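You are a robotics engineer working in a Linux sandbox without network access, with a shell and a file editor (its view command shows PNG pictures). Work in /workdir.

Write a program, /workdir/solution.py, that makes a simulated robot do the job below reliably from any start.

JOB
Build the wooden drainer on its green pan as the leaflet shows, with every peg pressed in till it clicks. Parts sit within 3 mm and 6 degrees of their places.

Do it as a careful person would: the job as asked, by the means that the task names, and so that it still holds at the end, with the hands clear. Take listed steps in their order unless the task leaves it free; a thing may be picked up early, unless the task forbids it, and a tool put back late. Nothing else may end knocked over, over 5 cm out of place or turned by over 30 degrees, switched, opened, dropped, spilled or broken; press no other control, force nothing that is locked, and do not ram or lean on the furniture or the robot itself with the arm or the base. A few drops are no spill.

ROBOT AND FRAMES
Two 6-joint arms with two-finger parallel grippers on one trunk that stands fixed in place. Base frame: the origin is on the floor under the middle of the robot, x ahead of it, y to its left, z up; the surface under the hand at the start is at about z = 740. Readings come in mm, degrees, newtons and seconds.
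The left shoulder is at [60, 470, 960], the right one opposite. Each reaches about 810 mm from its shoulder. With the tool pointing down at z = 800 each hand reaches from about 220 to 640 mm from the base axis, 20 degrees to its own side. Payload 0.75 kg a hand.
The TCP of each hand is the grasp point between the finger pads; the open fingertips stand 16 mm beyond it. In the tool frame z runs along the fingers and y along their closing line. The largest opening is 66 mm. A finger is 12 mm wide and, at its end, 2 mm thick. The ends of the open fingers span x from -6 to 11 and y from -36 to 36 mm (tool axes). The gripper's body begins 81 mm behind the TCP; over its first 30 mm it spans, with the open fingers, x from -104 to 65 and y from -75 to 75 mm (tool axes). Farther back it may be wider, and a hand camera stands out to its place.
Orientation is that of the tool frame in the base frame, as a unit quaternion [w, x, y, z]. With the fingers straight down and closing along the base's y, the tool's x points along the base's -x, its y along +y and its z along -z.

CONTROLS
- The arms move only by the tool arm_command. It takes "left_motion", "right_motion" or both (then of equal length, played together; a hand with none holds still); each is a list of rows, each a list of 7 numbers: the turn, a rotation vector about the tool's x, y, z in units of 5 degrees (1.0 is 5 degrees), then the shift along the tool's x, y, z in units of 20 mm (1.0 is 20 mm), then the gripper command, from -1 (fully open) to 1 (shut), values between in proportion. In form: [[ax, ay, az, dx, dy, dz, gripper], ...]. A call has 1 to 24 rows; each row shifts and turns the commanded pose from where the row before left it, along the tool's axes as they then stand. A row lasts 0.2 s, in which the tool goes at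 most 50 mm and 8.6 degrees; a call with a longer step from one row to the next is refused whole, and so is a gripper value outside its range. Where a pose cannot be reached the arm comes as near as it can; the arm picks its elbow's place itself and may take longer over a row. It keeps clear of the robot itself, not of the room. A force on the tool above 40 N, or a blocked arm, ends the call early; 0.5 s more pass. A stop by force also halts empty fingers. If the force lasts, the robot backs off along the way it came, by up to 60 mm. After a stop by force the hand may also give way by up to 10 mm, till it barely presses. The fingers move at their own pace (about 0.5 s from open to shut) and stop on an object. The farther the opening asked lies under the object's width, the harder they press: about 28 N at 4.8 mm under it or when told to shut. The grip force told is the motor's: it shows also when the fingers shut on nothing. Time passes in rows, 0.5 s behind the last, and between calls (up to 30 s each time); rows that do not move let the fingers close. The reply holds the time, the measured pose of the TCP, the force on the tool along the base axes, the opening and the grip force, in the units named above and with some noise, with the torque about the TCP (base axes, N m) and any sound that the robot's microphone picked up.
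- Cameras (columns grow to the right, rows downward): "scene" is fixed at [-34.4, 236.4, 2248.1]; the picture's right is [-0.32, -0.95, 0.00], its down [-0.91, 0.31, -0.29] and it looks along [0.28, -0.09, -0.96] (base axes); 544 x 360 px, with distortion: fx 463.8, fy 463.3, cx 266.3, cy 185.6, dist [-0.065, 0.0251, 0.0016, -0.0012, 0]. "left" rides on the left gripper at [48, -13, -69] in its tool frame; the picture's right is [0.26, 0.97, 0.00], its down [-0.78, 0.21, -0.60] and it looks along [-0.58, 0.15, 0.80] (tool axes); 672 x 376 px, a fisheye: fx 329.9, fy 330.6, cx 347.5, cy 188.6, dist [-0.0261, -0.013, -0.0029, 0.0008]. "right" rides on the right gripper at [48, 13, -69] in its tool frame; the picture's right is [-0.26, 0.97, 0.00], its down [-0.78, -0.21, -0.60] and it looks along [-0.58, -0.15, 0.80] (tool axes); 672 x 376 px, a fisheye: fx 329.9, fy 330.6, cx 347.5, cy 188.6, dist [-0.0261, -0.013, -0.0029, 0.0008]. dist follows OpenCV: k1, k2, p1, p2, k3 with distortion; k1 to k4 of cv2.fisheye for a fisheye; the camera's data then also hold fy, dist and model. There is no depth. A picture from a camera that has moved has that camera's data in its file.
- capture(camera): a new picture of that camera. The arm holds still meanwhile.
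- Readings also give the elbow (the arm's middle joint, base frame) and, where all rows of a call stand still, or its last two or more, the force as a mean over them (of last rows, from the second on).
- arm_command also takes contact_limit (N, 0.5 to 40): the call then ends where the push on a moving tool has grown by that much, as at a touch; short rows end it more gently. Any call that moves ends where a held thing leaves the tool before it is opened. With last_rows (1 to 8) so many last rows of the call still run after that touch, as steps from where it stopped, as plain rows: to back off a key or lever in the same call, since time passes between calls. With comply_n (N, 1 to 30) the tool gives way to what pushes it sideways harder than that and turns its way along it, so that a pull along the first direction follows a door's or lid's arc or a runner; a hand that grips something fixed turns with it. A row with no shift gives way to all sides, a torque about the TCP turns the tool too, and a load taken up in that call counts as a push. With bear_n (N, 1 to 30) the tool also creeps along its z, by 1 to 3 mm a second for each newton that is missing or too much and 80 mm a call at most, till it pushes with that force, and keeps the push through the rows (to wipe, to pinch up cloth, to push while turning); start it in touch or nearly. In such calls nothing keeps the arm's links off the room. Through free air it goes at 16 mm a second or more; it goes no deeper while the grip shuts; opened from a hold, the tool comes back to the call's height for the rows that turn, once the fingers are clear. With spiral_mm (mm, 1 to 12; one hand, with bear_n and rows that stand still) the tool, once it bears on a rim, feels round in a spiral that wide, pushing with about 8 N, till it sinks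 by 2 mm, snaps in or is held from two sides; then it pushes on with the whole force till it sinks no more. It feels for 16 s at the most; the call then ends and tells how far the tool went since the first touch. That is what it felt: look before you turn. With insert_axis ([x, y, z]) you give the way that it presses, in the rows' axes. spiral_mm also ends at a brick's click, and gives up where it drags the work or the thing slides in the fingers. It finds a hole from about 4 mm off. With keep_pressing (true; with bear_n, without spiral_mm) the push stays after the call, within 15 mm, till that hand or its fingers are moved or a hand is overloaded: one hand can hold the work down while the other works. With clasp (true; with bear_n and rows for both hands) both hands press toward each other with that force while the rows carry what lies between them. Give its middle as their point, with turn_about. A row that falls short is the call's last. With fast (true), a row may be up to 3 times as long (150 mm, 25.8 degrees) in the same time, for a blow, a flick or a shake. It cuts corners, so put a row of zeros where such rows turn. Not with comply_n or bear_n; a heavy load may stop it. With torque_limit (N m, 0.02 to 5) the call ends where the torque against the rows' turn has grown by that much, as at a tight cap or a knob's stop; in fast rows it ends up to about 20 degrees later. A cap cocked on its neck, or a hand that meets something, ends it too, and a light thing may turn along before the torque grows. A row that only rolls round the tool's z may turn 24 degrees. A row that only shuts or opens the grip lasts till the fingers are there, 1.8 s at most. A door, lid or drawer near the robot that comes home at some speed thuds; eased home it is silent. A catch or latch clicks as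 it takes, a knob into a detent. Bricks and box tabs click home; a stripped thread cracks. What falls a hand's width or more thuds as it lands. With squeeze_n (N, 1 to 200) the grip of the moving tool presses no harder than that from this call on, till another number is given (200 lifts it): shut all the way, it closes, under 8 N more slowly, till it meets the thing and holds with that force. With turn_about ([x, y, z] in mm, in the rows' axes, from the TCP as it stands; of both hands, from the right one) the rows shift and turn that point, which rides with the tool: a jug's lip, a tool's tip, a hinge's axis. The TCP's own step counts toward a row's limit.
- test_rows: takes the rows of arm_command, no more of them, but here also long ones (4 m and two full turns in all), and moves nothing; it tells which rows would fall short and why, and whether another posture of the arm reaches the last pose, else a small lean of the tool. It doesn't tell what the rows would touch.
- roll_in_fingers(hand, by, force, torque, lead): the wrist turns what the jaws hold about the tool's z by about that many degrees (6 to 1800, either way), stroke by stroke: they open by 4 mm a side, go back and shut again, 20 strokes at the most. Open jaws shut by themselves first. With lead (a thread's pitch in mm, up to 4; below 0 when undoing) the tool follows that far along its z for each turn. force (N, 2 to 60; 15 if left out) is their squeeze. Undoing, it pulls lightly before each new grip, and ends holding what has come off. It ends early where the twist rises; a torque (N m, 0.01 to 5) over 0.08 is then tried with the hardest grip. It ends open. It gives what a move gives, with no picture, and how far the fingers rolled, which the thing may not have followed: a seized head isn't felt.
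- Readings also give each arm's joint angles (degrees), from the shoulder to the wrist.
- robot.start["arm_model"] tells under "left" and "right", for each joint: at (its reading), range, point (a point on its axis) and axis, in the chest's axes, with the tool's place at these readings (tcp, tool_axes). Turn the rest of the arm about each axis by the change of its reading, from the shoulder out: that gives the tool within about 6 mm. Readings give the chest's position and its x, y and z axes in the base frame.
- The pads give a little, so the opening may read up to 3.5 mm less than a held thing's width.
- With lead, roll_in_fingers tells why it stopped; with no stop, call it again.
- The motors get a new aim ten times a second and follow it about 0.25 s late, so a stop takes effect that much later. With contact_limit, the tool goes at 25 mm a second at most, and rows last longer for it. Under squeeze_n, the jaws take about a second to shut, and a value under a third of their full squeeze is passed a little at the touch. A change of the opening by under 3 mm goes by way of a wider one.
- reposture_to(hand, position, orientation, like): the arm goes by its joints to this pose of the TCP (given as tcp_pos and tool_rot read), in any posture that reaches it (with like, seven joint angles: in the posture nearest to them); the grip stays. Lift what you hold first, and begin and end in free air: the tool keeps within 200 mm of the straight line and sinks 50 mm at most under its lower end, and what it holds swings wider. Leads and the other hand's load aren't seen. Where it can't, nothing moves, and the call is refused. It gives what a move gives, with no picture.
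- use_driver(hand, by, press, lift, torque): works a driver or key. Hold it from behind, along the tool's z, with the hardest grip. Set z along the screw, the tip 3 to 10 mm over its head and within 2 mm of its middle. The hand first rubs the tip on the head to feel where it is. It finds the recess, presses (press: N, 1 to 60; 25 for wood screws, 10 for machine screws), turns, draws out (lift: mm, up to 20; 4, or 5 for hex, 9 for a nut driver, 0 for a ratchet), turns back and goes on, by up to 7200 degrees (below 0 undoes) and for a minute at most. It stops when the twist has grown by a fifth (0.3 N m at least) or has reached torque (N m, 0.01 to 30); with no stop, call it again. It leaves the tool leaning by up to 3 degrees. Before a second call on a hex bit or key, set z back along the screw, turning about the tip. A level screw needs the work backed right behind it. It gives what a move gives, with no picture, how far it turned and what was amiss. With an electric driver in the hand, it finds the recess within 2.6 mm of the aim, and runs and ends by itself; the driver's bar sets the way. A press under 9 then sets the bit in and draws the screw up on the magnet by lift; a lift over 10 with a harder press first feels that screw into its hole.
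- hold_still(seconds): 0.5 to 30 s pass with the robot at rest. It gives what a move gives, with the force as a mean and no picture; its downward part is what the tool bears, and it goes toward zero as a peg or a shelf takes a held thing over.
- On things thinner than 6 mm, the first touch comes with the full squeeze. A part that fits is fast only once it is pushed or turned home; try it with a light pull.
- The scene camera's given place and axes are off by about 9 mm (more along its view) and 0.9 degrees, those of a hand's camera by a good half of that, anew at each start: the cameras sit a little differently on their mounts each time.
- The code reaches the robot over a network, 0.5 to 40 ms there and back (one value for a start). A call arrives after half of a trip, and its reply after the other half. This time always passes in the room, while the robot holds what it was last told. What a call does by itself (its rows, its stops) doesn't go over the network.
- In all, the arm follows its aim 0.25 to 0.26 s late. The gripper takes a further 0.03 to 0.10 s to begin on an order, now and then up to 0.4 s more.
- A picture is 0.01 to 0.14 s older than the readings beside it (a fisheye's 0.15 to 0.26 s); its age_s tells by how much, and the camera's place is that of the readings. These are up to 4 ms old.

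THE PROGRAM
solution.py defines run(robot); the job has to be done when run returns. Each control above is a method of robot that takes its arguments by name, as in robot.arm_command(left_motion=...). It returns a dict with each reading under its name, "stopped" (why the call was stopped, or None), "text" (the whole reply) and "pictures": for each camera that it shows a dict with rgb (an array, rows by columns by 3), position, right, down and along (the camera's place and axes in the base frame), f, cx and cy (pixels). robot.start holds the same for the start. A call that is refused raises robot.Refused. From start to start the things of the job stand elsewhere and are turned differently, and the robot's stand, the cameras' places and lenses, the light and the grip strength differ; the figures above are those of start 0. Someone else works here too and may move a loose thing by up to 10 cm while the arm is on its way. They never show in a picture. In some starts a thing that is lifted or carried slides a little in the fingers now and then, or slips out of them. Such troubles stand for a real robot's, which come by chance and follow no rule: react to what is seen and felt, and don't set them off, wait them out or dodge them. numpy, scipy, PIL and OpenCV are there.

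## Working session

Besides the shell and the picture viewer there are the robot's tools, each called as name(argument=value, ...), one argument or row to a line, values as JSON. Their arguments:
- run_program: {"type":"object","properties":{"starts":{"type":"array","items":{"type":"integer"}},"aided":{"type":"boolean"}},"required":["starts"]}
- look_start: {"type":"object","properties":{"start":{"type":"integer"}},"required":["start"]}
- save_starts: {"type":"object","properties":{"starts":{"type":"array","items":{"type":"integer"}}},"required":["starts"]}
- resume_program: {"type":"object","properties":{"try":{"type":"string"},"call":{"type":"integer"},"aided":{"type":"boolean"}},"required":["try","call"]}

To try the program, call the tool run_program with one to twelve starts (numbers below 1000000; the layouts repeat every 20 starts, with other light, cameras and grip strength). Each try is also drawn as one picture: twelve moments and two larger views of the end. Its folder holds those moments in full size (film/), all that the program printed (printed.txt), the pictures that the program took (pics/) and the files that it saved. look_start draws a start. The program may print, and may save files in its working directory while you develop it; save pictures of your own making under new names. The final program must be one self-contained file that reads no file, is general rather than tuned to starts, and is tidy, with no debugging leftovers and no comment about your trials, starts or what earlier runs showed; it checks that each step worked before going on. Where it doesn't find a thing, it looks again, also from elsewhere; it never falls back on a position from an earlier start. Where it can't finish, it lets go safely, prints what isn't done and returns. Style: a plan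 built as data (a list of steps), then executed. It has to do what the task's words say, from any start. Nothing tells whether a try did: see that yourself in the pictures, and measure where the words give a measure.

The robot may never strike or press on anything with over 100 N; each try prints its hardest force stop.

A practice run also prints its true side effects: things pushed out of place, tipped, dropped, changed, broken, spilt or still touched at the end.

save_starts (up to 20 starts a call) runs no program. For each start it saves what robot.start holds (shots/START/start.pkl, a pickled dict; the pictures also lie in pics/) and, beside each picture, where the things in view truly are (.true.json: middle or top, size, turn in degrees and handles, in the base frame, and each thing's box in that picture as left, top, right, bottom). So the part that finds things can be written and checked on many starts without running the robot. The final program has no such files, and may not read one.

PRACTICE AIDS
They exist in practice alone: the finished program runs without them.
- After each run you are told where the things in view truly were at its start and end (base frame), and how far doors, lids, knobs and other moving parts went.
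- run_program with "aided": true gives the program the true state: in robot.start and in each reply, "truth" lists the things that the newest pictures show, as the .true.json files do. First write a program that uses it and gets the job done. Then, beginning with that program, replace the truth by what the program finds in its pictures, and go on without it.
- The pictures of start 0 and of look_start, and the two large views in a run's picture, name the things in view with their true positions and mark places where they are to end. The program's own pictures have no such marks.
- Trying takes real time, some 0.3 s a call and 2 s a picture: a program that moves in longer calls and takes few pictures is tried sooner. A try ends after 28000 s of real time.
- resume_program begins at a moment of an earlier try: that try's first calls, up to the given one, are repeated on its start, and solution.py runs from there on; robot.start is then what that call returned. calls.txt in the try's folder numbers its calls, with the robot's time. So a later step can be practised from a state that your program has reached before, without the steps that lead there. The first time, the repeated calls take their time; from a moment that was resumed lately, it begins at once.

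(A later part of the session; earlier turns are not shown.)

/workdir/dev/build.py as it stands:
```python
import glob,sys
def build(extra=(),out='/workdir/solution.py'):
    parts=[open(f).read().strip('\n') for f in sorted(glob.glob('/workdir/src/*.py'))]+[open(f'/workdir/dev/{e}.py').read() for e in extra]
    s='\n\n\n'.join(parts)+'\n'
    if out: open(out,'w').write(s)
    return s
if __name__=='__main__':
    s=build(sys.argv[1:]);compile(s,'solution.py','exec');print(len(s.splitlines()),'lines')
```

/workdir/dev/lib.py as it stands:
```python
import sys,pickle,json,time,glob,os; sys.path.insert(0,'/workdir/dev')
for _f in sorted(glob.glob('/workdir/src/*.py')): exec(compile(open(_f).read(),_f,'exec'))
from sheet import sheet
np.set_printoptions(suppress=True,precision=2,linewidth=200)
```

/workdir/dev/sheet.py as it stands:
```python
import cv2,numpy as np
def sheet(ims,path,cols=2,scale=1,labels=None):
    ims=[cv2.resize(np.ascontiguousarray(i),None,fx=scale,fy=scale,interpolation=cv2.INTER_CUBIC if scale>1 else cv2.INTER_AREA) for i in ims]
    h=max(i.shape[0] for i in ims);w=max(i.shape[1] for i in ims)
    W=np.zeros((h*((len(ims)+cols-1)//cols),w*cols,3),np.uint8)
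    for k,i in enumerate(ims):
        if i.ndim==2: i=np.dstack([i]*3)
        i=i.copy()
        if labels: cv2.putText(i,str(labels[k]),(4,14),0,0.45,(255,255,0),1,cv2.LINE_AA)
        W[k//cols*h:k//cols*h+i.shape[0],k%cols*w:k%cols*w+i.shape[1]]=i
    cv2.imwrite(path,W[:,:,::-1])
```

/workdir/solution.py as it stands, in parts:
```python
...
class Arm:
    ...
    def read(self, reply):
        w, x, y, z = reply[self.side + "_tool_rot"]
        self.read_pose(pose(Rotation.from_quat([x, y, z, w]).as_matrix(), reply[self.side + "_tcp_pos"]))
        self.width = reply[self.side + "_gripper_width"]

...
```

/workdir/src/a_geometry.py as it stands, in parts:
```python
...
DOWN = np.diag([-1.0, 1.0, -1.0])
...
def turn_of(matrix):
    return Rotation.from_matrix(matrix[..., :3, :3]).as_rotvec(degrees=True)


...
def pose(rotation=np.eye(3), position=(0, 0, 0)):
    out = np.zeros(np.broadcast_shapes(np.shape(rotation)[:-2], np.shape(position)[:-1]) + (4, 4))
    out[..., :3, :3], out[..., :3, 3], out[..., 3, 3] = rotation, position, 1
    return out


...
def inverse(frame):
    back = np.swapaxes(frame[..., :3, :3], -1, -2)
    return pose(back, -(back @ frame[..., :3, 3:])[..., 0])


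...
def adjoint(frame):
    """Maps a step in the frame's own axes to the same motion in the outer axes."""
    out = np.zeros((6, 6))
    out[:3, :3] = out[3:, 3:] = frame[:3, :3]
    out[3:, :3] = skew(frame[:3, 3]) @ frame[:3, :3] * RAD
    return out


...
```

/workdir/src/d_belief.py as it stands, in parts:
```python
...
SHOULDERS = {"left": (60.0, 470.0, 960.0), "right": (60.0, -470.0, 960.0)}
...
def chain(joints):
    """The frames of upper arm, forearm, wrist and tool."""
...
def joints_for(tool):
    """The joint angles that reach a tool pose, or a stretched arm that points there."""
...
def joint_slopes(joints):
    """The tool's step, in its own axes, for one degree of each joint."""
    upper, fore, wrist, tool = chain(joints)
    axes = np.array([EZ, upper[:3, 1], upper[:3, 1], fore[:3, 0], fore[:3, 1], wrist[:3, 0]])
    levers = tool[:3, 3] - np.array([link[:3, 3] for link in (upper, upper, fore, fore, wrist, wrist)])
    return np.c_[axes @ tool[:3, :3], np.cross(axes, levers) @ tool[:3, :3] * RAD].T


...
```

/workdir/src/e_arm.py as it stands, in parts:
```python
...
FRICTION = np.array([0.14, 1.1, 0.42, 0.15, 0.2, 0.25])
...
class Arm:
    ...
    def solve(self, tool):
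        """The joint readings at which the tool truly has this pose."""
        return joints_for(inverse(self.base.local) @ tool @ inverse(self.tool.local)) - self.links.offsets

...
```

run_program(
  starts=[0,1,2,3,4,5,6,7,8,9,10,11],
  aided=true,
)

```text
start 0: the program ran to its end; ended at 45 s after 27 calls; force stops 0; side effects: none; picture: runs/008_start0/film.png
truly, at the start (base frame, mm): green drainer pan middle [444.0, 112.0, 747.0], turned -95.0 degrees; notched bearer middle [476.0, 428.0, 761.0], turned -94.0 degrees; notched bearer middle [408.0, 361.0, 761.0], turned -93.0 degrees; plate rail middle [398.0, 640.0, 757.0], turned -141.0 degrees; plate rail middle [296.0, 154.0, 752.0], turned -90.0 degrees; glass rail middle [416.0, 510.0, 760.0], turned -3.0 degrees; cream cutlery pot middle [558.0, -278.0, 790.0], turned -12.0 degrees; green pot divider middle [525.0, -148.0, 798.0], turned -90.0 degrees; short drainer peg middle [320.0, -118.0, 786.0], turned -90.0 degrees; short drainer peg middle [320.0, -164.0, 786.0], turned -90.0 degrees; short drainer peg middle [320.0, -210.0, 786.0], turned -90.0 degrees; short drainer peg middle [320.0, -256.0, 786.0], turned -90.0 degrees; short drainer peg middle [320.0, -302.0, 786.0], turned -90.0 degrees; short drainer peg middle [368.0, -118.0, 786.0], turned -90.0 degrees; short drainer peg middle [368.0, -164.0, 786.0], turned -90.0 degrees; short drainer peg middle [368.0, -210.0, 786.0], turned -90.0 degrees
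truly, at the end (base frame, mm): green drainer pan middle [444.0, 112.0, 747.0], turned -95.0 degrees; notched bearer middle [476.0, 428.0, 761.0], turned -94.0 degrees; notched bearer middle [408.0, 361.0, 761.0], turned -93.0 degrees; plate rail middle [398.0, 640.0, 757.0], turned -141.0 degrees; plate rail middle [296.0, 154.0, 752.0], turned -90.0 degrees; glass rail middle [416.0, 510.0, 760.0], turned -3.0 degrees; cream cutlery pot middle [558.0, -278.0, 790.0], turned -12.0 degrees; green pot divider middle [525.0, -148.0, 798.0], turned -90.0 degrees; short drainer peg middle [320.0, -118.0, 786.0], turned -90.0 degrees; short drainer peg middle [320.0, -164.0, 786.0], turned -90.0 degrees; short drainer peg middle [320.0, -210.0, 786.0], turned -90.0 degrees; short drainer peg middle [320.0, -256.0, 786.0], turned -90.0 degrees; short drainer peg middle [320.0, -302.0, 786.0], turned -90.0 degrees; short drainer peg middle [368.0, -118.0, 786.0], turned -90.0 degrees; short drainer peg middle [368.0, -164.0, 786.0], turned -90.0 degrees; short drainer peg middle [368.0, -210.0, 786.0], turned -90.0 degrees

start 1: the program ran to its end; ended at 21 s after 17 calls; force stops 0; side effects: none; picture: runs/008_start1/film.png
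truly, at the start (base frame, mm): green drainer pan middle [470.0, 18.0, 747.0], turned -87.0 degrees; notched bearer middle [301.0, 206.0, 760.0], turned -14.0 degrees; notched bearer middle [500.0, 237.0, 761.0], turned 91.0 degrees; plate rail middle [491.0, 492.0, 750.0], turned -10.0 degrees; plate rail middle [448.0, 340.0, 760.0], turned -2.0 degrees; glass rail middle [450.0, 390.0, 760.0], turned -2.0 degrees; cream cutlery pot middle [566.0, -409.0, 790.0], turned 144.0 degrees; green pot divider middle [525.0, -248.0, 798.0], turned -90.0 degrees; short drainer peg middle [320.0, -218.0, 786.0], turned -90.0 degrees; short drainer peg middle [320.0, -264.0, 786.0], turned -90.0 degrees; short drainer peg middle [320.0, -310.0, 786.0], turned -90.0 degrees; short drainer peg middle [320.0, -356.0, 786.0], turned -90.0 degrees; short drainer peg middle [320.0, -402.0, 786.0], turned -90.0 degrees; short drainer peg middle [368.0, -218.0, 786.0], turned -90.0 degrees; short drainer peg middle [368.0, -264.0, 786.0], turned -90.0 degrees; short drainer peg middle [368.0, -310.0, 786.0], turned -90.0 degrees
truly, at the end (base frame, mm): green drainer pan middle [470.0, 18.0, 747.0], turned -87.0 degrees; notched bearer middle [301.0, 206.0, 760.0], turned -14.0 degrees; notched bearer middle [500.0, 237.0, 761.0], turned 91.0 degrees; plate rail middle [491.0, 492.0, 750.0], turned -10.0 degrees; plate rail middle [448.0, 340.0, 760.0], turned -2.0 degrees; glass rail middle [450.0, 390.0, 760.0], turned -2.0 degrees; cream cutlery pot middle [566.0, -409.0, 790.0], turned 144.0 degrees; green pot divider middle [525.0, -248.0, 798.0], turned -90.0 degrees; short drainer peg middle [320.0, -218.0, 786.0], turned -90.0 degrees; short drainer peg middle [320.0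, -264.0, 786.0], turned -90.0 degrees; short drainer peg middle [320.0, -310.0, 786.0], turned -90.0 degrees; short drainer peg middle [320.0, -356.0, 786.0], turned -90.0 degrees; short drainer peg middle [320.0, -402.0, 786.0], turned -90.0 degrees; short drainer peg middle [368.0, -218.0, 786.0], turned -90.0 degrees; short drainer peg middle [368.0, -264.0, 786.0], turned -90.0 degrees; short drainer peg middle [368.0, -310.0, 786.0], turned -90.0 degrees

start 2: the program ran to its end; ended at 20 s after 17 calls; force stops 0; side effects: none; picture: runs/008_start2/film.png
truly, at the start (base frame, mm): green drainer pan middle [513.0, 119.0, 747.0], turned 86.0 degrees; notched bearer middle [532.0, 399.0, 761.0], turned -96.0 degrees; notched bearer middle [527.0, 349.0, 761.0], turned -96.0 degrees; plate rail middle [495.0, 567.0, 760.0], turned -19.0 degrees; plate rail middle [537.0, 448.0, 760.0], turned -6.0 degrees; glass rail middle [541.0, 498.0, 760.0], turned -6.0 degrees; cream cutlery pot middle [602.0, -359.0, 788.0], turned -136.0 degrees; green pot divider middle [625.0, -148.0, 798.0], turned -90.0 degrees; short drainer peg middle [420.0, -118.0, 786.0], turned -90.0 degrees; short drainer peg middle [420.0, -164.0, 786.0], turned -90.0 degrees; short drainer peg middle [420.0, -210.0, 786.0], turned -90.0 degrees; short drainer peg middle [420.0, -256.0, 786.0], turned -90.0 degrees; short drainer peg middle [420.0, -302.0, 786.0], turned -90.0 degrees; short drainer peg middle [468.0, -118.0, 786.0], turned -90.0 degrees; short drainer peg middle [468.0, -164.0, 786.0], turned -90.0 degrees; short drainer peg middle [468.0, -210.0, 786.0], turned -90.0 degrees
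truly, at the end (base frame, mm): green drainer pan middle [513.0, 119.0, 747.0], turned 86.0 degrees; notched bearer middle [532.0, 399.0, 761.0], turned -96.0 degrees; notched bearer middle [527.0, 349.0, 761.0], turned -96.0 degrees; plate rail middle [495.0, 567.0, 760.0], turned -19.0 degrees; plate rail middle [537.0, 448.0, 760.0], turned -6.0 degrees; glass rail middle [541.0, 498.0, 760.0], turned -6.0 degrees; cream cutlery pot middle [602.0, -359.0, 788.0], turned -136.0 degrees; green pot divider middle [625.0, -148.0, 798.0], turned -90.0 degrees; short drainer peg middle [420.0, -118.0, 786.0], turned -90.0 degrees; short drainer peg middle [420.0, -164.0, 786.0], turned -90.0 degrees; short drainer peg middle [420.0, -210.0, 786.0], turned -90.0 degrees; short drainer peg middle [420.0, -256.0, 786.0], turned -90.0 degrees; short drainer peg middle [420.0, -302.0, 786.0], turned -90.0 degrees; short drainer peg middle [468.0, -118.0, 786.0], turned -90.0 degrees; short drainer peg middle [468.0, -164.0, 786.0], turned -90.0 degrees; short drainer peg middle [468.0, -210.0, 786.0], turned -90.0 degrees

start 3: the program ran to its end; ended at 20 s after 17 calls; force stops 0; side effects: none; picture: runs/008_start3/film.png
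truly, at the start (base frame, mm): green drainer pan middle [460.0, 70.0, 747.0], turned -90.0 degrees; notched bearer middle [511.0, 309.0, 761.0], turned -62.0 degrees; notched bearer middle [488.0, 697.0, 753.0], turned 130.0 degrees; plate rail middle [440.0, 500.0, 760.0], turned 0.0 degrees; plate rail middle [440.0, 400.0, 760.0], turned 0.0 degrees; glass rail middle [440.0, 450.0, 760.0], turned 0.0 degrees; cream cutlery pot middle [488.0, -440.0, 782.0], turned 120.0 degrees; green pot divider middle [525.0, -198.0, 798.0], turned -90.0 degrees; short drainer peg middle [320.0, -168.0, 786.0], turned -90.0 degrees; short drainer peg middle [320.0, -214.0, 786.0], turned -90.0 degrees; short drainer peg middle [320.0, -260.0, 786.0], turned -90.0 degrees; short drainer peg middle [320.0, -306.0, 786.0], turned -90.0 degrees; short drainer peg middle [320.0, -352.0, 786.0], turned -90.0 degrees; short drainer peg middle [368.0, -168.0, 786.0], turned -90.0 degrees; short drainer peg middle [368.0, -214.0, 786.0], turned -90.0 degrees; short drainer peg middle [368.0, -260.0, 786.0], turned -90.0 degrees
truly, at the end (base frame, mm): green drainer pan middle [460.0, 70.0, 747.0], turned -90.0 degrees; notched bearer middle [511.0, 309.0, 761.0], turned -62.0 degrees; notched bearer middle [488.0, 697.0, 753.0], turned 130.0 degrees; plate rail middle [440.0, 500.0, 760.0], turned 0.0 degrees; plate rail middle [440.0, 400.0, 760.0], turned 0.0 degrees; glass rail middle [440.0, 450.0, 760.0], turned 0.0 degrees; cream cutlery pot middle [488.0, -440.0, 782.0], turned 120.0 degrees; green pot divider middle [525.0, -198.0, 798.0], turned -90.0 degrees; short drainer peg middle [320.0, -168.0, 786.0], turned -90.0 degrees; short drainer peg middle [320.0,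 -214.0, 786.0], turned -90.0 degrees; short drainer peg middle [320.0, -260.0, 786.0], turned -90.0 degrees; short drainer peg middle [320.0, -306.0, 786.0], turned -90.0 degrees; short drainer peg middle [320.0, -352.0, 786.0], turned -90.0 degrees; short drainer peg middle [368.0, -168.0, 786.0], turned -90.0 degrees; short drainer peg middle [368.0, -214.0, 786.0], turned -90.0 degrees; short drainer peg middle [368.0, -260.0, 786.0], turned -90.0 degrees

start 4: the program ran to its end; ended at 20 s after 17 calls; force stops 0; side effects: none; picture: runs/008_start4/film.png
truly, at the start (base frame, mm): green drainer pan middle [574.0, -30.0, 747.0], turned -90.0 degrees; notched bearer middle [598.0, 243.0, 761.0], turned -94.0 degrees; notched bearer middle [424.0, -42.0, 753.0], turned 6.0 degrees; plate rail middle [593.0, 405.0, 760.0], turned -173.0 degrees; plate rail middle [602.0, 292.0, 760.0], turned -4.0 degrees; glass rail middle [606.0, 342.0, 760.0], turned -4.0 degrees; cream cutlery pot middle [692.0, -472.0, 790.0], turned -113.0 degrees; green pot divider middle [675.0, -298.0, 798.0], turned -90.0 degrees; short drainer peg middle [470.0, -268.0, 786.0], turned -90.0 degrees; short drainer peg middle [470.0, -314.0, 786.0], turned -90.0 degrees; short drainer peg middle [470.0, -360.0, 786.0], turned -90.0 degrees; short drainer peg middle [470.0, -406.0, 786.0], turned -90.0 degrees; short drainer peg middle [470.0, -452.0, 786.0], turned -90.0 degrees; short drainer peg middle [518.0, -268.0, 786.0], turned -90.0 degrees; short drainer peg middle [518.0, -314.0, 786.0], turned -90.0 degrees; short drainer peg middle [518.0, -360.0, 786.0], turned -90.0 degrees
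truly, at the end (base frame, mm): green drainer pan middle [574.0, -30.0, 747.0], turned -90.0 degrees; notched bearer middle [598.0, 243.0, 761.0], turned -94.0 degrees; notched bearer middle [424.0, -42.0, 753.0], turned 6.0 degrees; plate rail middle [593.0, 405.0, 760.0], turned -173.0 degrees; plate rail middle [602.0, 292.0, 760.0], turned -4.0 degrees; glass rail middle [606.0, 342.0, 760.0], turned -4.0 degrees; cream cutlery pot middle [692.0, -472.0, 790.0], turned -113.0 degrees; green pot divider middle [675.0, -298.0, 798.0], turned -90.0 degrees; short drainer peg middle [470.0, -268.0, 786.0], turned -90.0 degrees; short drainer peg middle [470.0, -314.0, 786.0], turned -90.0 degrees; short drainer peg middle [470.0, -360.0, 786.0], turned -90.0 degrees; short drainer peg middle [470.0, -406.0, 786.0], turned -90.0 degrees; short drainer peg middle [470.0, -452.0, 786.0], turned -90.0 degrees; short drainer peg middle [518.0, -268.0, 786.0], turned -90.0 degrees; short drainer peg middle [518.0, -314.0, 786.0], turned -90.0 degrees; short drainer peg middle [518.0, -360.0, 786.0], turned -90.0 degrees

start 5: the program ran to its end; ended at 20 s after 17 calls; force stops 0; side effects: none; picture: runs/008_start5/film.png
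truly, at the start (base frame, mm): green drainer pan middle [509.0, 118.0, 747.0], turned -83.0 degrees; notched bearer middle [547.0, 407.0, 761.0], turned 87.0 degrees; notched bearer middle [509.0, 361.0, 761.0], turned -86.0 degrees; plate rail middle [495.0, 560.0, 760.0], turned 4.0 degrees; plate rail middle [340.0, 228.0, 752.0], turned -83.0 degrees; glass rail middle [429.0, 460.0, 760.0], turned 12.0 degrees; cream cutlery pot middle [564.0, -329.0, 790.0], turned 28.0 degrees; green pot divider middle [575.0, -148.0, 798.0], turned -90.0 degrees; short drainer peg middle [370.0, -118.0, 786.0], turned -90.0 degrees; short drainer peg middle [370.0, -164.0, 786.0], turned -90.0 degrees; short drainer peg middle [370.0, -210.0, 786.0], turned -90.0 degrees; short drainer peg middle [370.0, -256.0, 786.0], turned -90.0 degrees; short drainer peg middle [370.0, -302.0, 786.0], turned -90.0 degrees; short drainer peg middle [418.0, -118.0, 786.0], turned -90.0 degrees; short drainer peg middle [418.0, -164.0, 786.0], turned -90.0 degrees; short drainer peg middle [418.0, -210.0, 786.0], turned -90.0 degrees
truly, at the end (base frame, mm): green drainer pan middle [509.0, 118.0, 747.0], turned -83.0 degrees; notched bearer middle [547.0, 407.0, 761.0], turned 87.0 degrees; notched bearer middle [509.0, 361.0, 761.0], turned -86.0 degrees; plate rail middle [495.0, 560.0, 760.0], turned 4.0 degrees; plate rail middle [340.0, 228.0, 752.0], turned -83.0 degrees; glass rail middle [429.0, 460.0, 760.0], turned 12.0 degrees; cream cutlery pot middle [564.0, -329.0, 790.0], turned 28.0 degrees; green pot divider middle [575.0, -148.0, 798.0], turned -90.0 degrees; short drainer peg middle [370.0, -118.0, 786.0], turned -90.0 degrees; short drainer peg middle [370.0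, -164.0, 786.0], turned -90.0 degrees; short drainer peg middle [370.0, -210.0, 786.0], turned -90.0 degrees; short drainer peg middle [370.0, -256.0, 786.0], turned -90.0 degrees; short drainer peg middle [370.0, -302.0, 786.0], turned -90.0 degrees; short drainer peg middle [418.0, -118.0, 786.0], turned -90.0 degrees; short drainer peg middle [418.0, -164.0, 786.0], turned -90.0 degrees; short drainer peg middle [418.0, -210.0, 786.0], turned -90.0 degrees

start 6: the program ran to its end; ended at 20 s after 17 calls; force stops 0; side effects: none; picture: runs/008_start6/film.png
truly, at the start (base frame, mm): green drainer pan middle [427.0, 72.0, 747.0], turned -98.0 degrees; notched bearer middle [425.0, 359.0, 761.0], turned -91.0 degrees; notched bearer middle [425.0, 309.0, 761.0], turned -91.0 degrees; plate rail middle [552.0, 583.0, 757.0], turned -144.0 degrees; plate rail middle [463.0, 405.0, 760.0], turned 0.0 degrees; glass rail middle [427.0, 459.0, 760.0], turned -1.0 degrees; cream cutlery pot middle [416.0, -482.0, 782.0], turned -149.0 degrees; green pot divider middle [525.0, -198.0, 798.0], turned -90.0 degrees; short drainer peg middle [320.0, -168.0, 786.0], turned -90.0 degrees; short drainer peg middle [320.0, -214.0, 786.0], turned -90.0 degrees; short drainer peg middle [320.0, -260.0, 786.0], turned -90.0 degrees; short drainer peg middle [320.0, -306.0, 786.0], turned -90.0 degrees; short drainer peg middle [320.0, -352.0, 786.0], turned -90.0 degrees; short drainer peg middle [368.0, -168.0, 786.0], turned -90.0 degrees; short drainer peg middle [368.0, -214.0, 786.0], turned -90.0 degrees; short drainer peg middle [368.0, -260.0, 786.0], turned -90.0 degrees
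truly, at the end (base frame, mm): green drainer pan middle [427.0, 72.0, 747.0], turned -98.0 degrees; notched bearer middle [425.0, 359.0, 761.0], turned -91.0 degrees; notched bearer middle [425.0, 309.0, 761.0], turned -91.0 degrees; plate rail middle [552.0, 583.0, 757.0], turned -144.0 degrees; plate rail middle [463.0, 405.0, 760.0], turned 0.0 degrees; glass rail middle [427.0, 459.0, 760.0], turned -1.0 degrees; cream cutlery pot middle [416.0, -482.0, 782.0], turned -149.0 degrees; green pot divider middle [525.0, -198.0, 798.0], turned -90.0 degrees; short drainer peg middle [320.0, -168.0, 786.0], turned -90.0 degrees; short drainer peg middle [320.0, -214.0, 786.0], turned -90.0 degrees; short drainer peg middle [320.0, -260.0, 786.0], turned -90.0 degrees; short drainer peg middle [320.0, -306.0, 786.0], turned -90.0 degrees; short drainer peg middle [320.0, -352.0, 786.0], turned -90.0 degrees; short drainer peg middle [368.0, -168.0, 786.0], turned -90.0 degrees; short drainer peg middle [368.0, -214.0, 786.0], turned -90.0 degrees; short drainer peg middle [368.0, -260.0, 786.0], turned -90.0 degrees

start 7: the program ran to its end; ended at 20 s after 17 calls; force stops 0; side effects: none; picture: runs/008_start7/film.png
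truly, at the start (base frame, mm): green drainer pan middle [554.0, 15.0, 747.0], turned -89.0 degrees; notched bearer middle [548.0, 289.0, 761.0], turned 96.0 degrees; notched bearer middle [566.0, 235.0, 761.0], turned 97.0 degrees; plate rail middle [531.0, 484.0, 757.0], turned -170.0 degrees; plate rail middle [547.0, 353.0, 760.0], turned 4.0 degrees; glass rail middle [544.0, 403.0, 760.0], turned 4.0 degrees; cream cutlery pot middle [489.0, -508.0, 782.0], turned -127.0 degrees; green pot divider middle [625.0, -248.0, 798.0], turned -90.0 degrees; short drainer peg middle [420.0, -218.0, 786.0], turned -90.0 degrees; short drainer peg middle [420.0, -264.0, 786.0], turned -90.0 degrees; short drainer peg middle [420.0, -310.0, 786.0], turned -90.0 degrees; short drainer peg middle [420.0, -356.0, 786.0], turned -90.0 degrees; short drainer peg middle [420.0, -402.0, 786.0], turned -90.0 degrees; short drainer peg middle [468.0, -218.0, 786.0], turned -90.0 degrees; short drainer peg middle [468.0, -264.0, 786.0], turned -90.0 degrees; short drainer peg middle [468.0, -310.0, 786.0], turned -90.0 degrees
truly, at the end (base frame, mm): green drainer pan middle [554.0, 15.0, 747.0], turned -89.0 degrees; notched bearer middle [548.0, 289.0, 761.0], turned 96.0 degrees; notched bearer middle [566.0, 235.0, 761.0], turned 97.0 degrees; plate rail middle [531.0, 484.0, 757.0], turned -170.0 degrees; plate rail middle [547.0, 353.0, 760.0], turned 4.0 degrees; glass rail middle [544.0, 403.0, 760.0], turned 4.0 degrees; cream cutlery pot middle [489.0, -508.0, 782.0], turned -127.0 degrees; green pot divider middle [625.0, -248.0, 798.0], turned -90.0 degrees; short drainer peg middle [420.0, -218.0, 786.0], turned -90.0 degrees; short drainer peg middle [420.0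, -264.0, 786.0], turned -90.0 degrees; short drainer peg middle [420.0, -310.0, 786.0], turned -90.0 degrees; short drainer peg middle [420.0, -356.0, 786.0], turned -90.0 degrees; short drainer peg middle [420.0, -402.0, 786.0], turned -90.0 degrees; short drainer peg middle [468.0, -218.0, 786.0], turned -90.0 degrees; short drainer peg middle [468.0, -264.0, 786.0], turned -90.0 degrees; short drainer peg middle [468.0, -310.0, 786.0], turned -90.0 degrees

start 8: the program ran to its end; ended at 21 s after 17 calls; force stops 0; side effects: none; picture: runs/008_start8/film.png
truly, at the start (base frame, mm): green drainer pan middle [512.0, 117.0, 747.0], turned -93.0 degrees; notched bearer middle [494.0, 394.0, 761.0], turned -91.0 degrees; notched bearer middle [493.0, 344.0, 761.0], turned -91.0 degrees; plate rail middle [522.0, 714.0, 752.0], turned -157.0 degrees; plate rail middle [495.0, 444.0, 760.0], turned -1.0 degrees; glass rail middle [470.0, 535.0, 760.0], turned 176.0 degrees; cream cutlery pot middle [628.0, -300.0, 790.0], turned -114.0 degrees; green pot divider middle [575.0, -148.0, 798.0], turned -90.0 degrees; short drainer peg middle [370.0, -118.0, 786.0], turned -90.0 degrees; short drainer peg middle [370.0, -164.0, 786.0], turned -90.0 degrees; short drainer peg middle [370.0, -210.0, 786.0], turned -90.0 degrees; short drainer peg middle [370.0, -256.0, 786.0], turned -90.0 degrees; short drainer peg middle [370.0, -302.0, 786.0], turned -90.0 degrees; short drainer peg middle [418.0, -118.0, 786.0], turned -90.0 degrees; short drainer peg middle [418.0, -164.0, 786.0], turned -90.0 degrees; short drainer peg middle [418.0, -210.0, 786.0], turned -90.0 degrees
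truly, at the end (base frame, mm): green drainer pan middle [512.0, 117.0, 747.0], turned -93.0 degrees; notched bearer middle [494.0, 394.0, 761.0], turned -91.0 degrees; notched bearer middle [493.0, 344.0, 761.0], turned -91.0 degrees; plate rail middle [522.0, 714.0, 752.0], turned -157.0 degrees; plate rail middle [495.0, 444.0, 760.0], turned -1.0 degrees; glass rail middle [470.0, 535.0, 760.0], turned 176.0 degrees; cream cutlery pot middle [628.0, -300.0, 790.0], turned -114.0 degrees; green pot divider middle [575.0, -148.0, 798.0], turned -90.0 degrees; short drainer peg middle [370.0, -118.0, 786.0], turned -90.0 degrees; short drainer peg middle [370.0, -164.0, 786.0], turned -90.0 degrees; short drainer peg middle [370.0, -210.0, 786.0], turned -90.0 degrees; short drainer peg middle [370.0, -256.0, 786.0], turned -90.0 degrees; short drainer peg middle [370.0, -302.0, 786.0], turned -90.0 degrees; short drainer peg middle [418.0, -118.0, 786.0], turned -90.0 degrees; short drainer peg middle [418.0, -164.0, 786.0], turned -90.0 degrees; short drainer peg middle [418.0, -210.0, 786.0], turned -90.0 degrees

start 9: the program ran to its end; ended at 20 s after 17 calls; force stops 0; side effects: none; picture: runs/008_start9/film.png
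truly, at the start (base frame, mm): green drainer pan middle [510.0, 20.0, 747.0], turned -90.0 degrees; notched bearer middle [592.0, 278.0, 761.0], turned -80.0 degrees; notched bearer middle [379.0, 240.0, 761.0], turned -104.0 degrees; plate rail middle [650.0, 553.0, 752.0], turned 173.0 degrees; plate rail middle [539.0, 328.0, 760.0], turned 0.0 degrees; glass rail middle [490.0, 400.0, 760.0], turned 0.0 degrees; cream cutlery pot middle [507.0, -456.0, 788.0], turned 163.0 degrees; green pot divider middle [575.0, -248.0, 798.0], turned -90.0 degrees; short drainer peg middle [370.0, -218.0, 786.0], turned -90.0 degrees; short drainer peg middle [370.0, -264.0, 786.0], turned -90.0 degrees; short drainer peg middle [370.0, -310.0, 786.0], turned -90.0 degrees; short drainer peg middle [370.0, -356.0, 786.0], turned -90.0 degrees; short drainer peg middle [370.0, -402.0, 786.0], turned -90.0 degrees; short drainer peg middle [418.0, -218.0, 786.0], turned -90.0 degrees; short drainer peg middle [418.0, -264.0, 786.0], turned -90.0 degrees; short drainer peg middle [418.0, -310.0, 786.0], turned -90.0 degrees
truly, at the end (base frame, mm): green drainer pan middle [510.0, 20.0, 747.0], turned -90.0 degrees; notched bearer middle [592.0, 278.0, 761.0], turned -80.0 degrees; notched bearer middle [379.0, 240.0, 761.0], turned -104.0 degrees; plate rail middle [650.0, 553.0, 752.0], turned 173.0 degrees; plate rail middle [539.0, 328.0, 760.0], turned 0.0 degrees; glass rail middle [490.0, 400.0, 760.0], turned 0.0 degrees; cream cutlery pot middle [507.0, -456.0, 788.0], turned 163.0 degrees; green pot divider middle [575.0, -248.0, 798.0], turned -90.0 degrees; short drainer peg middle [370.0, -218.0, 786.0], turned -90.0 degrees; short drainer peg middle [370.0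, -264.0, 786.0], turned -90.0 degrees; short drainer peg middle [370.0, -310.0, 786.0], turned -90.0 degrees; short drainer peg middle [370.0, -356.0, 786.0], turned -90.0 degrees; short drainer peg middle [370.0, -402.0, 786.0], turned -90.0 degrees; short drainer peg middle [418.0, -218.0, 786.0], turned -90.0 degrees; short drainer peg middle [418.0, -264.0, 786.0], turned -90.0 degrees; short drainer peg middle [418.0, -310.0, 786.0], turned -90.0 degrees

start 10: the program ran to its end; ended at 20 s after 17 calls; force stops 0; side effects: none; picture: runs/008_start10/film.png
truly, at the start (base frame, mm): green drainer pan middle [403.0, 41.0, 747.0], turned -93.0 degrees; notched bearer middle [475.0, 310.0, 761.0], turned -90.0 degrees; notched bearer middle [458.0, 255.0, 761.0], turned -83.0 degrees; plate rail middle [573.0, 543.0, 752.0], turned -173.0 degrees; plate rail middle [403.0, 363.0, 760.0], turned -1.0 degrees; glass rail middle [404.0, 413.0, 760.0], turned -1.0 degrees; cream cutlery pot middle [327.0, -460.0, 782.0], turned -91.0 degrees; green pot divider middle [475.0, -248.0, 798.0], turned -90.0 degrees; short drainer peg middle [270.0, -218.0, 786.0], turned -90.0 degrees; short drainer peg middle [270.0, -264.0, 786.0], turned -90.0 degrees; short drainer peg middle [270.0, -310.0, 786.0], turned -90.0 degrees; short drainer peg middle [270.0, -356.0, 786.0], turned -90.0 degrees; short drainer peg middle [270.0, -402.0, 786.0], turned -90.0 degrees; short drainer peg middle [318.0, -218.0, 786.0], turned -90.0 degrees; short drainer peg middle [318.0, -264.0, 786.0], turned -90.0 degrees; short drainer peg middle [318.0, -310.0, 786.0], turned -90.0 degrees
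truly, at the end (base frame, mm): green drainer pan middle [403.0, 41.0, 747.0], turned -93.0 degrees; notched bearer middle [475.0, 310.0, 761.0], turned -90.0 degrees; notched bearer middle [458.0, 255.0, 761.0], turned -83.0 degrees; plate rail middle [573.0, 543.0, 752.0], turned -173.0 degrees; plate rail middle [403.0, 363.0, 760.0], turned -1.0 degrees; glass rail middle [404.0, 413.0, 760.0], turned -1.0 degrees; cream cutlery pot middle [327.0, -460.0, 782.0], turned -91.0 degrees; green pot divider middle [475.0, -248.0, 798.0], turned -90.0 degrees; short drainer peg middle [270.0, -218.0, 786.0], turned -90.0 degrees; short drainer peg middle [270.0, -264.0, 786.0], turned -90.0 degrees; short drainer peg middle [270.0, -310.0, 786.0], turned -90.0 degrees; short drainer peg middle [270.0, -356.0, 786.0], turned -90.0 degrees; short drainer peg middle [270.0, -402.0, 786.0], turned -90.0 degrees; short drainer peg middle [318.0, -218.0, 786.0], turned -90.0 degrees; short drainer peg middle [318.0, -264.0, 786.0], turned -90.0 degrees; short drainer peg middle [318.0, -310.0, 786.0], turned -90.0 degrees

start 11: the program ran to its end; ended at 21 s after 17 calls; force stops 0; side effects: none; picture: runs/008_start11/film.png
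truly, at the start (base frame, mm): green drainer pan middle [474.0, 63.0, 747.0], turned -89.0 degrees; notched bearer middle [518.0, 613.0, 753.0], turned 99.0 degrees; notched bearer middle [425.0, 320.0, 761.0], turned 57.0 degrees; plate rail middle [490.0, 500.0, 760.0], turned 0.0 degrees; plate rail middle [500.0, 399.0, 760.0], turned 0.0 degrees; glass rail middle [476.0, 465.0, 760.0], turned 0.0 degrees; cream cutlery pot middle [656.0, -361.0, 789.0], turned 41.0 degrees; green pot divider middle [575.0, -198.0, 798.0], turned -90.0 degrees; short drainer peg middle [370.0, -168.0, 786.0], turned -90.0 degrees; short drainer peg middle [370.0, -214.0, 786.0], turned -90.0 degrees; short drainer peg middle [370.0, -260.0, 786.0], turned -90.0 degrees; short drainer peg middle [370.0, -306.0, 786.0], turned -90.0 degrees; short drainer peg middle [370.0, -352.0, 786.0], turned -90.0 degrees; short drainer peg middle [418.0, -168.0, 786.0], turned -90.0 degrees; short drainer peg middle [418.0, -214.0, 786.0], turned -90.0 degrees; short drainer peg middle [418.0, -260.0, 786.0], turned -90.0 degrees
truly, at the end (base frame, mm): green drainer pan middle [474.0, 63.0, 747.0], turned -89.0 degrees; notched bearer middle [518.0, 613.0, 753.0], turned 99.0 degrees; notched bearer middle [425.0, 320.0, 761.0], turned 57.0 degrees; plate rail middle [490.0, 500.0, 760.0], turned 0.0 degrees; plate rail middle [500.0, 399.0, 760.0], turned 0.0 degrees; glass rail middle [476.0, 465.0, 760.0], turned 0.0 degrees; cream cutlery pot middle [656.0, -361.0, 789.0], turned 41.0 degrees; green pot divider middle [575.0, -198.0, 798.0], turned -90.0 degrees; short drainer peg middle [370.0, -168.0, 786.0], turned -90.0 degrees; short drainer peg middle [370.0, -214.0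, 786.0], turned -90.0 degrees; short drainer peg middle [370.0, -260.0, 786.0], turned -90.0 degrees; short drainer peg middle [370.0, -306.0, 786.0], turned -90.0 degrees; short drainer peg middle [370.0, -352.0, 786.0], turned -90.0 degrees; short drainer peg middle [418.0, -168.0, 786.0], turned -90.0 degrees; short drainer peg middle [418.0, -214.0, 786.0], turned -90.0 degrees; short drainer peg middle [418.0, -260.0, 786.0], turned -90.0 degrees
```

```bash
cd /workdir; for s in 0 1 2 3 4 5 6 7 8 9 10 11; do mv runs/008_start$s/log.pkl data/survey$s.pkl; done
python - <<'E'
exec(open('/workdir/dev/lib.py').read())
L=pickle.load(open('data/survey0.pkl','rb'))
ims=[cv2.imdecode(e[2]['pictures'][e[1]]['rgb'],1) for e in L if e[0]=='cap']
sheet([(255*(i/255.)**.6).astype(np.uint8) for i in ims[-4:]],'view/a.png',2)
for s in (0,3):
  for e in pickle.load(open(f'data/survey{s}.pkl','rb')):
    if e[0]=='move': print(e[1][0],e[3]-e[2],e[4][:,0],e[4][:,1])
E
```

```text
r [-0.26 -0.07  0.04  0.67  0.17 -0.4 ] [-0.26 -0.07  0.04  0.    0.17 -0.39] [0.14 1.09 0.42 0.15 0.2  0.25]
l [ 0.2   0.13  0.09 -0.15 -0.05  0.27] [ 0.2   0.12  0.09  0.   -0.05  0.26] [0.14 1.11 0.42 0.15 0.2  0.25]
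l [ 0.45 -0.47  0.14 -0.65  0.11  0.59] [ 0.61 -0.3   0.21 -0.63  0.05  0.81] [0.14 1.09 0.42 0.15 0.2  0.25]
l [ 0.51  0.36  0.15 -0.62 -0.18  0.76] [ 1.09  0.02  0.35 -1.18  0.05  1.52] [0.14 1.11 0.42 0.15 0.2  0.24]
l [ 0.34 -0.96  0.33  0.08 -0.56  0.11] [ 1.38 -0.8   0.65 -1.11 -0.41  1.6 ] [0.16 1.06 0.41 0.15 0.26 0.26]
r [-0.14  0.28 -0.12  0.08  0.05  0.03] [-0.38  0.09 -0.06  0.05  0.22 -0.37] [0.15 0.98 0.42 0.15 0.2  0.24]
r [ 0.43  0.12  0.3  -0.08 -0.18  0.37] [-0.01  0.19  0.14  0.05  0.07 -0.06] [0.16 0.97 0.5  0.15 0.22 0.29]
r [ 0.02  0.5  -0.62 -0.26  0.51  0.47] [ 0.01  0.63 -0.42  0.05  0.55  0.35] [0.16 0.94 0.48 0.15 0.21 0.25]
r [ 0.18 -0.17  0.24 -0.25 -0.31 -0.12] [ 0.16  0.53 -0.25 -0.16  0.29  0.25] [0.17 0.89 0.44 0.16 0.19 0.25]
l [-1.4   0.95 -0.45  0.91  0.69 -1.35] [ 0.02 -0.17  0.26 -0.24  0.25  0.32] [0.15 0.74 0.36 0.17 0.27 0.3 ]
r [-0.13 -0.1  -0.09  0.35  0.07 -0.11] [ 0.04  0.46 -0.34  0.2   0.37  0.15] [0.17 0.9  0.43 0.16 0.19 0.26]
r [ 0.18 -0.04  0.56 -0.47 -0.52 -0.22] [ 0.21  0.46 -0.34 -0.26  0.37 -0.07] [0.17 0.9  0.43 0.16 0.19 0.25]
r [-0.19 -0.35  0.61  0.54 -0.52 -0.3 ] [ 0.03  0.17  0.21  0.25 -0.12 -0.36] [0.17 0.85 0.4  0.15 0.17 0.25]
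r [-0.69 -0.16  0.02  0.61  0.04 -0.94] [-0.68 -0.14  0.02  0.    0.02 -0.93] [0.14 1.09 0.42 0.15 0.2  0.25]
l [ 0.15  0.13  0.13  0.09 -0.02  0.09] [ 0.15  0.12  0.12  0.   -0.02  0.09] [0.14 1.11 0.42 0.15 0.2  0.25]
l [ 0.57 -0.68  0.19 -0.83  0.07  0.6 ] [ 0.68 -0.48  0.3   0.    0.05  0.65] [0.14 1.07 0.42 0.15 0.2  0.25]
l [ 0.27  0.22  0.54 -1.06 -0.29  0.47] [ 0.93 -0.29  0.8  -1.05  0.05  1.08] [0.14 1.09 0.41 0.15 0.2  0.25]
l [ 0.4  -0.12 -0.44  0.16 -0.18  0.18] [ 1.28 -0.39  0.41 -0.91 -0.1   1.22] [0.16 1.08 0.42 0.15 0.22 0.27]
r [ 0.45  0.44 -0.08 -0.09  0.05  0.87] [-0.28  0.11 -0.06 -0.11  0.06 -0.2 ] [0.12 0.9  0.42 0.15 0.2  0.15]
r [ 0.15 -0.13  0.38  0.37 -0.07  0.08] [-0.14  0.    0.21 -0.11  0.01 -0.13] [0.13 0.91 0.52 0.15 0.21 0.16]
r [ 0.37  0.57 -0.37 -0.43  0.34  0.46] [ 0.19  0.51 -0.13 -0.52  0.32  0.27] [0.12 0.88 0.51 0.15 0.2  0.13]
```

View /workdir/view/a.png

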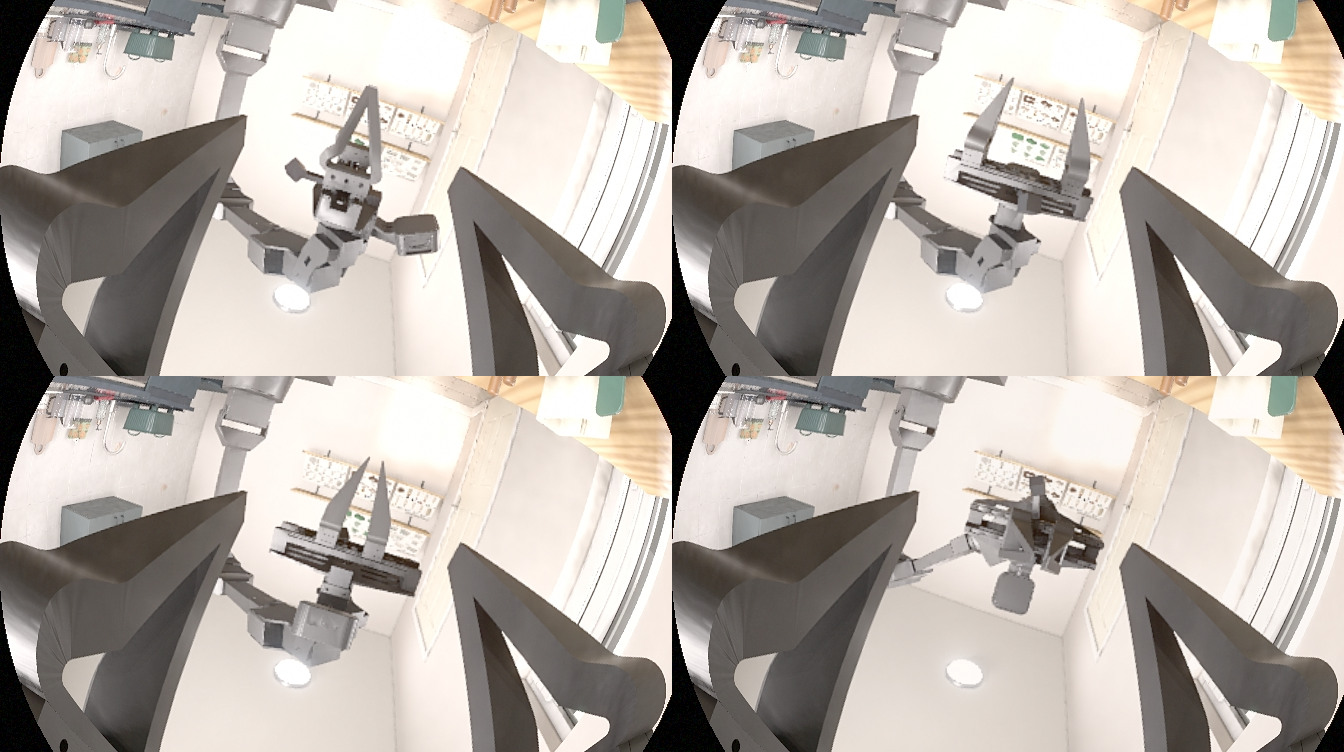

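```bash
cd /workdir; python - <<'E'
exec(open('/workdir/dev/lib.py').read())
for s in (0,1,2,3,4,5):
  L=pickle.load(open(f'data/survey{s}.pkl','rb'));st=L[0][1]
  for side in SHOULDERS:
    w,x,y,z=st[side+'_tool_rot'];T0=pose(Rotation.from_quat([x,y,z,w]).as_matrix(),np.array(st[side+'_tcp_pos'])-SHOULDERS[side])
    j=joints_for(T0);aim=j;lag=np.c_[np.zeros(6),FRICTION];A=[];b=[]
    for e in L:
        if e[0]=='move' and e[1]==side:
            d=e[2]-j;sense=np.sign(d)*(abs(d)>.03);aim=np.where(sense,e[2]-lag[:,0]+sense*lag[:,1],aim);j=e[3];lag=e[4]
            M=np.linalg.solve(joint_slopes(aim),adjoint(inverse(chain(aim)[-1])@T0))
            for k in np.flatnonzero(abs(d)>1): A.append(np.r_[M[k],-np.eye(6)[k]*sense[k]]);b.append(j[k]-aim[k]+sense[k]*FRICTION[k])
    A=np.array(A);b=np.array(b);sg=np.r_[1,1,1,8,8,8,FRICTION*.4]
    x=np.linalg.solve(A.T@A/.1**2+np.diag(1/sg**2),A.T@b/.1**2)
    print(s,side[0],x[:6],'down',turn_of(T0[:3,:3].T@DOWN),x[6:]+FRICTION,'rms',np.std(A@x-b).round(2),len(b))
E
```

```text
0 l [ 0.97 -0.09 -0.05  0.03  1.27 -6.1 ] down [ 0.69 -0.46 -0.11] [0.13 0.97 0.39 0.32 0.32 0.21] rms 0.33 26
0 r [-0.24  0.44  0.15  0.54  0.68  0.4 ] down [-0.34 -0.34  0.11] [0.18 0.92 0.44 0.19 0.17 0.07] rms 0.22 33
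1 l [ 1.24 -0.32 -0.15  0.93 -1.13 -9.3 ] down [ 0.69 -0.34 -0.11] [0.16 1.44 0.36 0.16 0.33 0.19] rms 0.19 20
1 r [-0.68  0.17  0.02  1.49  1.57 -0.92] down [-0.11 -0.57  0.11] [0.15 0.57 0.44 0.15 0.22 0.13] rms 0.19 20
2 l [ 1.02 -0.5  -0.24  0.35 -0.46 -7.7 ] down [ 0.46 -0.46 -0.11] [0.13 1.67 0.43 0.12 0.34 0.11] rms 0.25 19
2 r [ 1.12  0.04  0.02 -0.14 -1.84 -5.39] down [ 1.37 -1.37  0.  ] [0.29 0.47 0.31 0.15 0.08 0.35] rms 0.22 20
3 l [ 1.14 -0.17 -0.25  1.46  1.24 -7.83] down [ 0.69 -0.46 -0.11] [0.12 1.6  0.42 0.13 0.3  0.12] rms 0.2 20
3 r [-0.62  0.29  0.    1.28  0.81 -0.24] down [-0.23 -0.34  0.  ] [0.07 0.61 0.56 0.15 0.16 0.  ] rms 0.2 19
4 l [  1.47  -0.68  -0.16   0.94   0.4  -12.68] down [ 0.8  -0.34  0.  ] [0.16 1.91 0.29 0.08 0.37 0.08] rms 0.25 20
4 r [-0.14  0.34  0.09  1.44 -0.01  1.  ] down [-0.34 -0.46  0.11] [0.09 0.78 0.51 0.15 0.24 0.13] rms 0.09 20
5 l [ 1.1  -0.7  -0.19  2.09  0.48 -9.82] down [ 0.69 -0.46 -0.11] [0.15 2.06 0.5  0.18 0.14 0.11] rms 0.16 20
5 r [-0.45 -0.02 -0.03  1.47 -0.38 -1.26] down [-0.34 -0.57  0.11] [ 0.01  0.39  0.45  0.15  0.19 -0.02] rms 0.12 20
```

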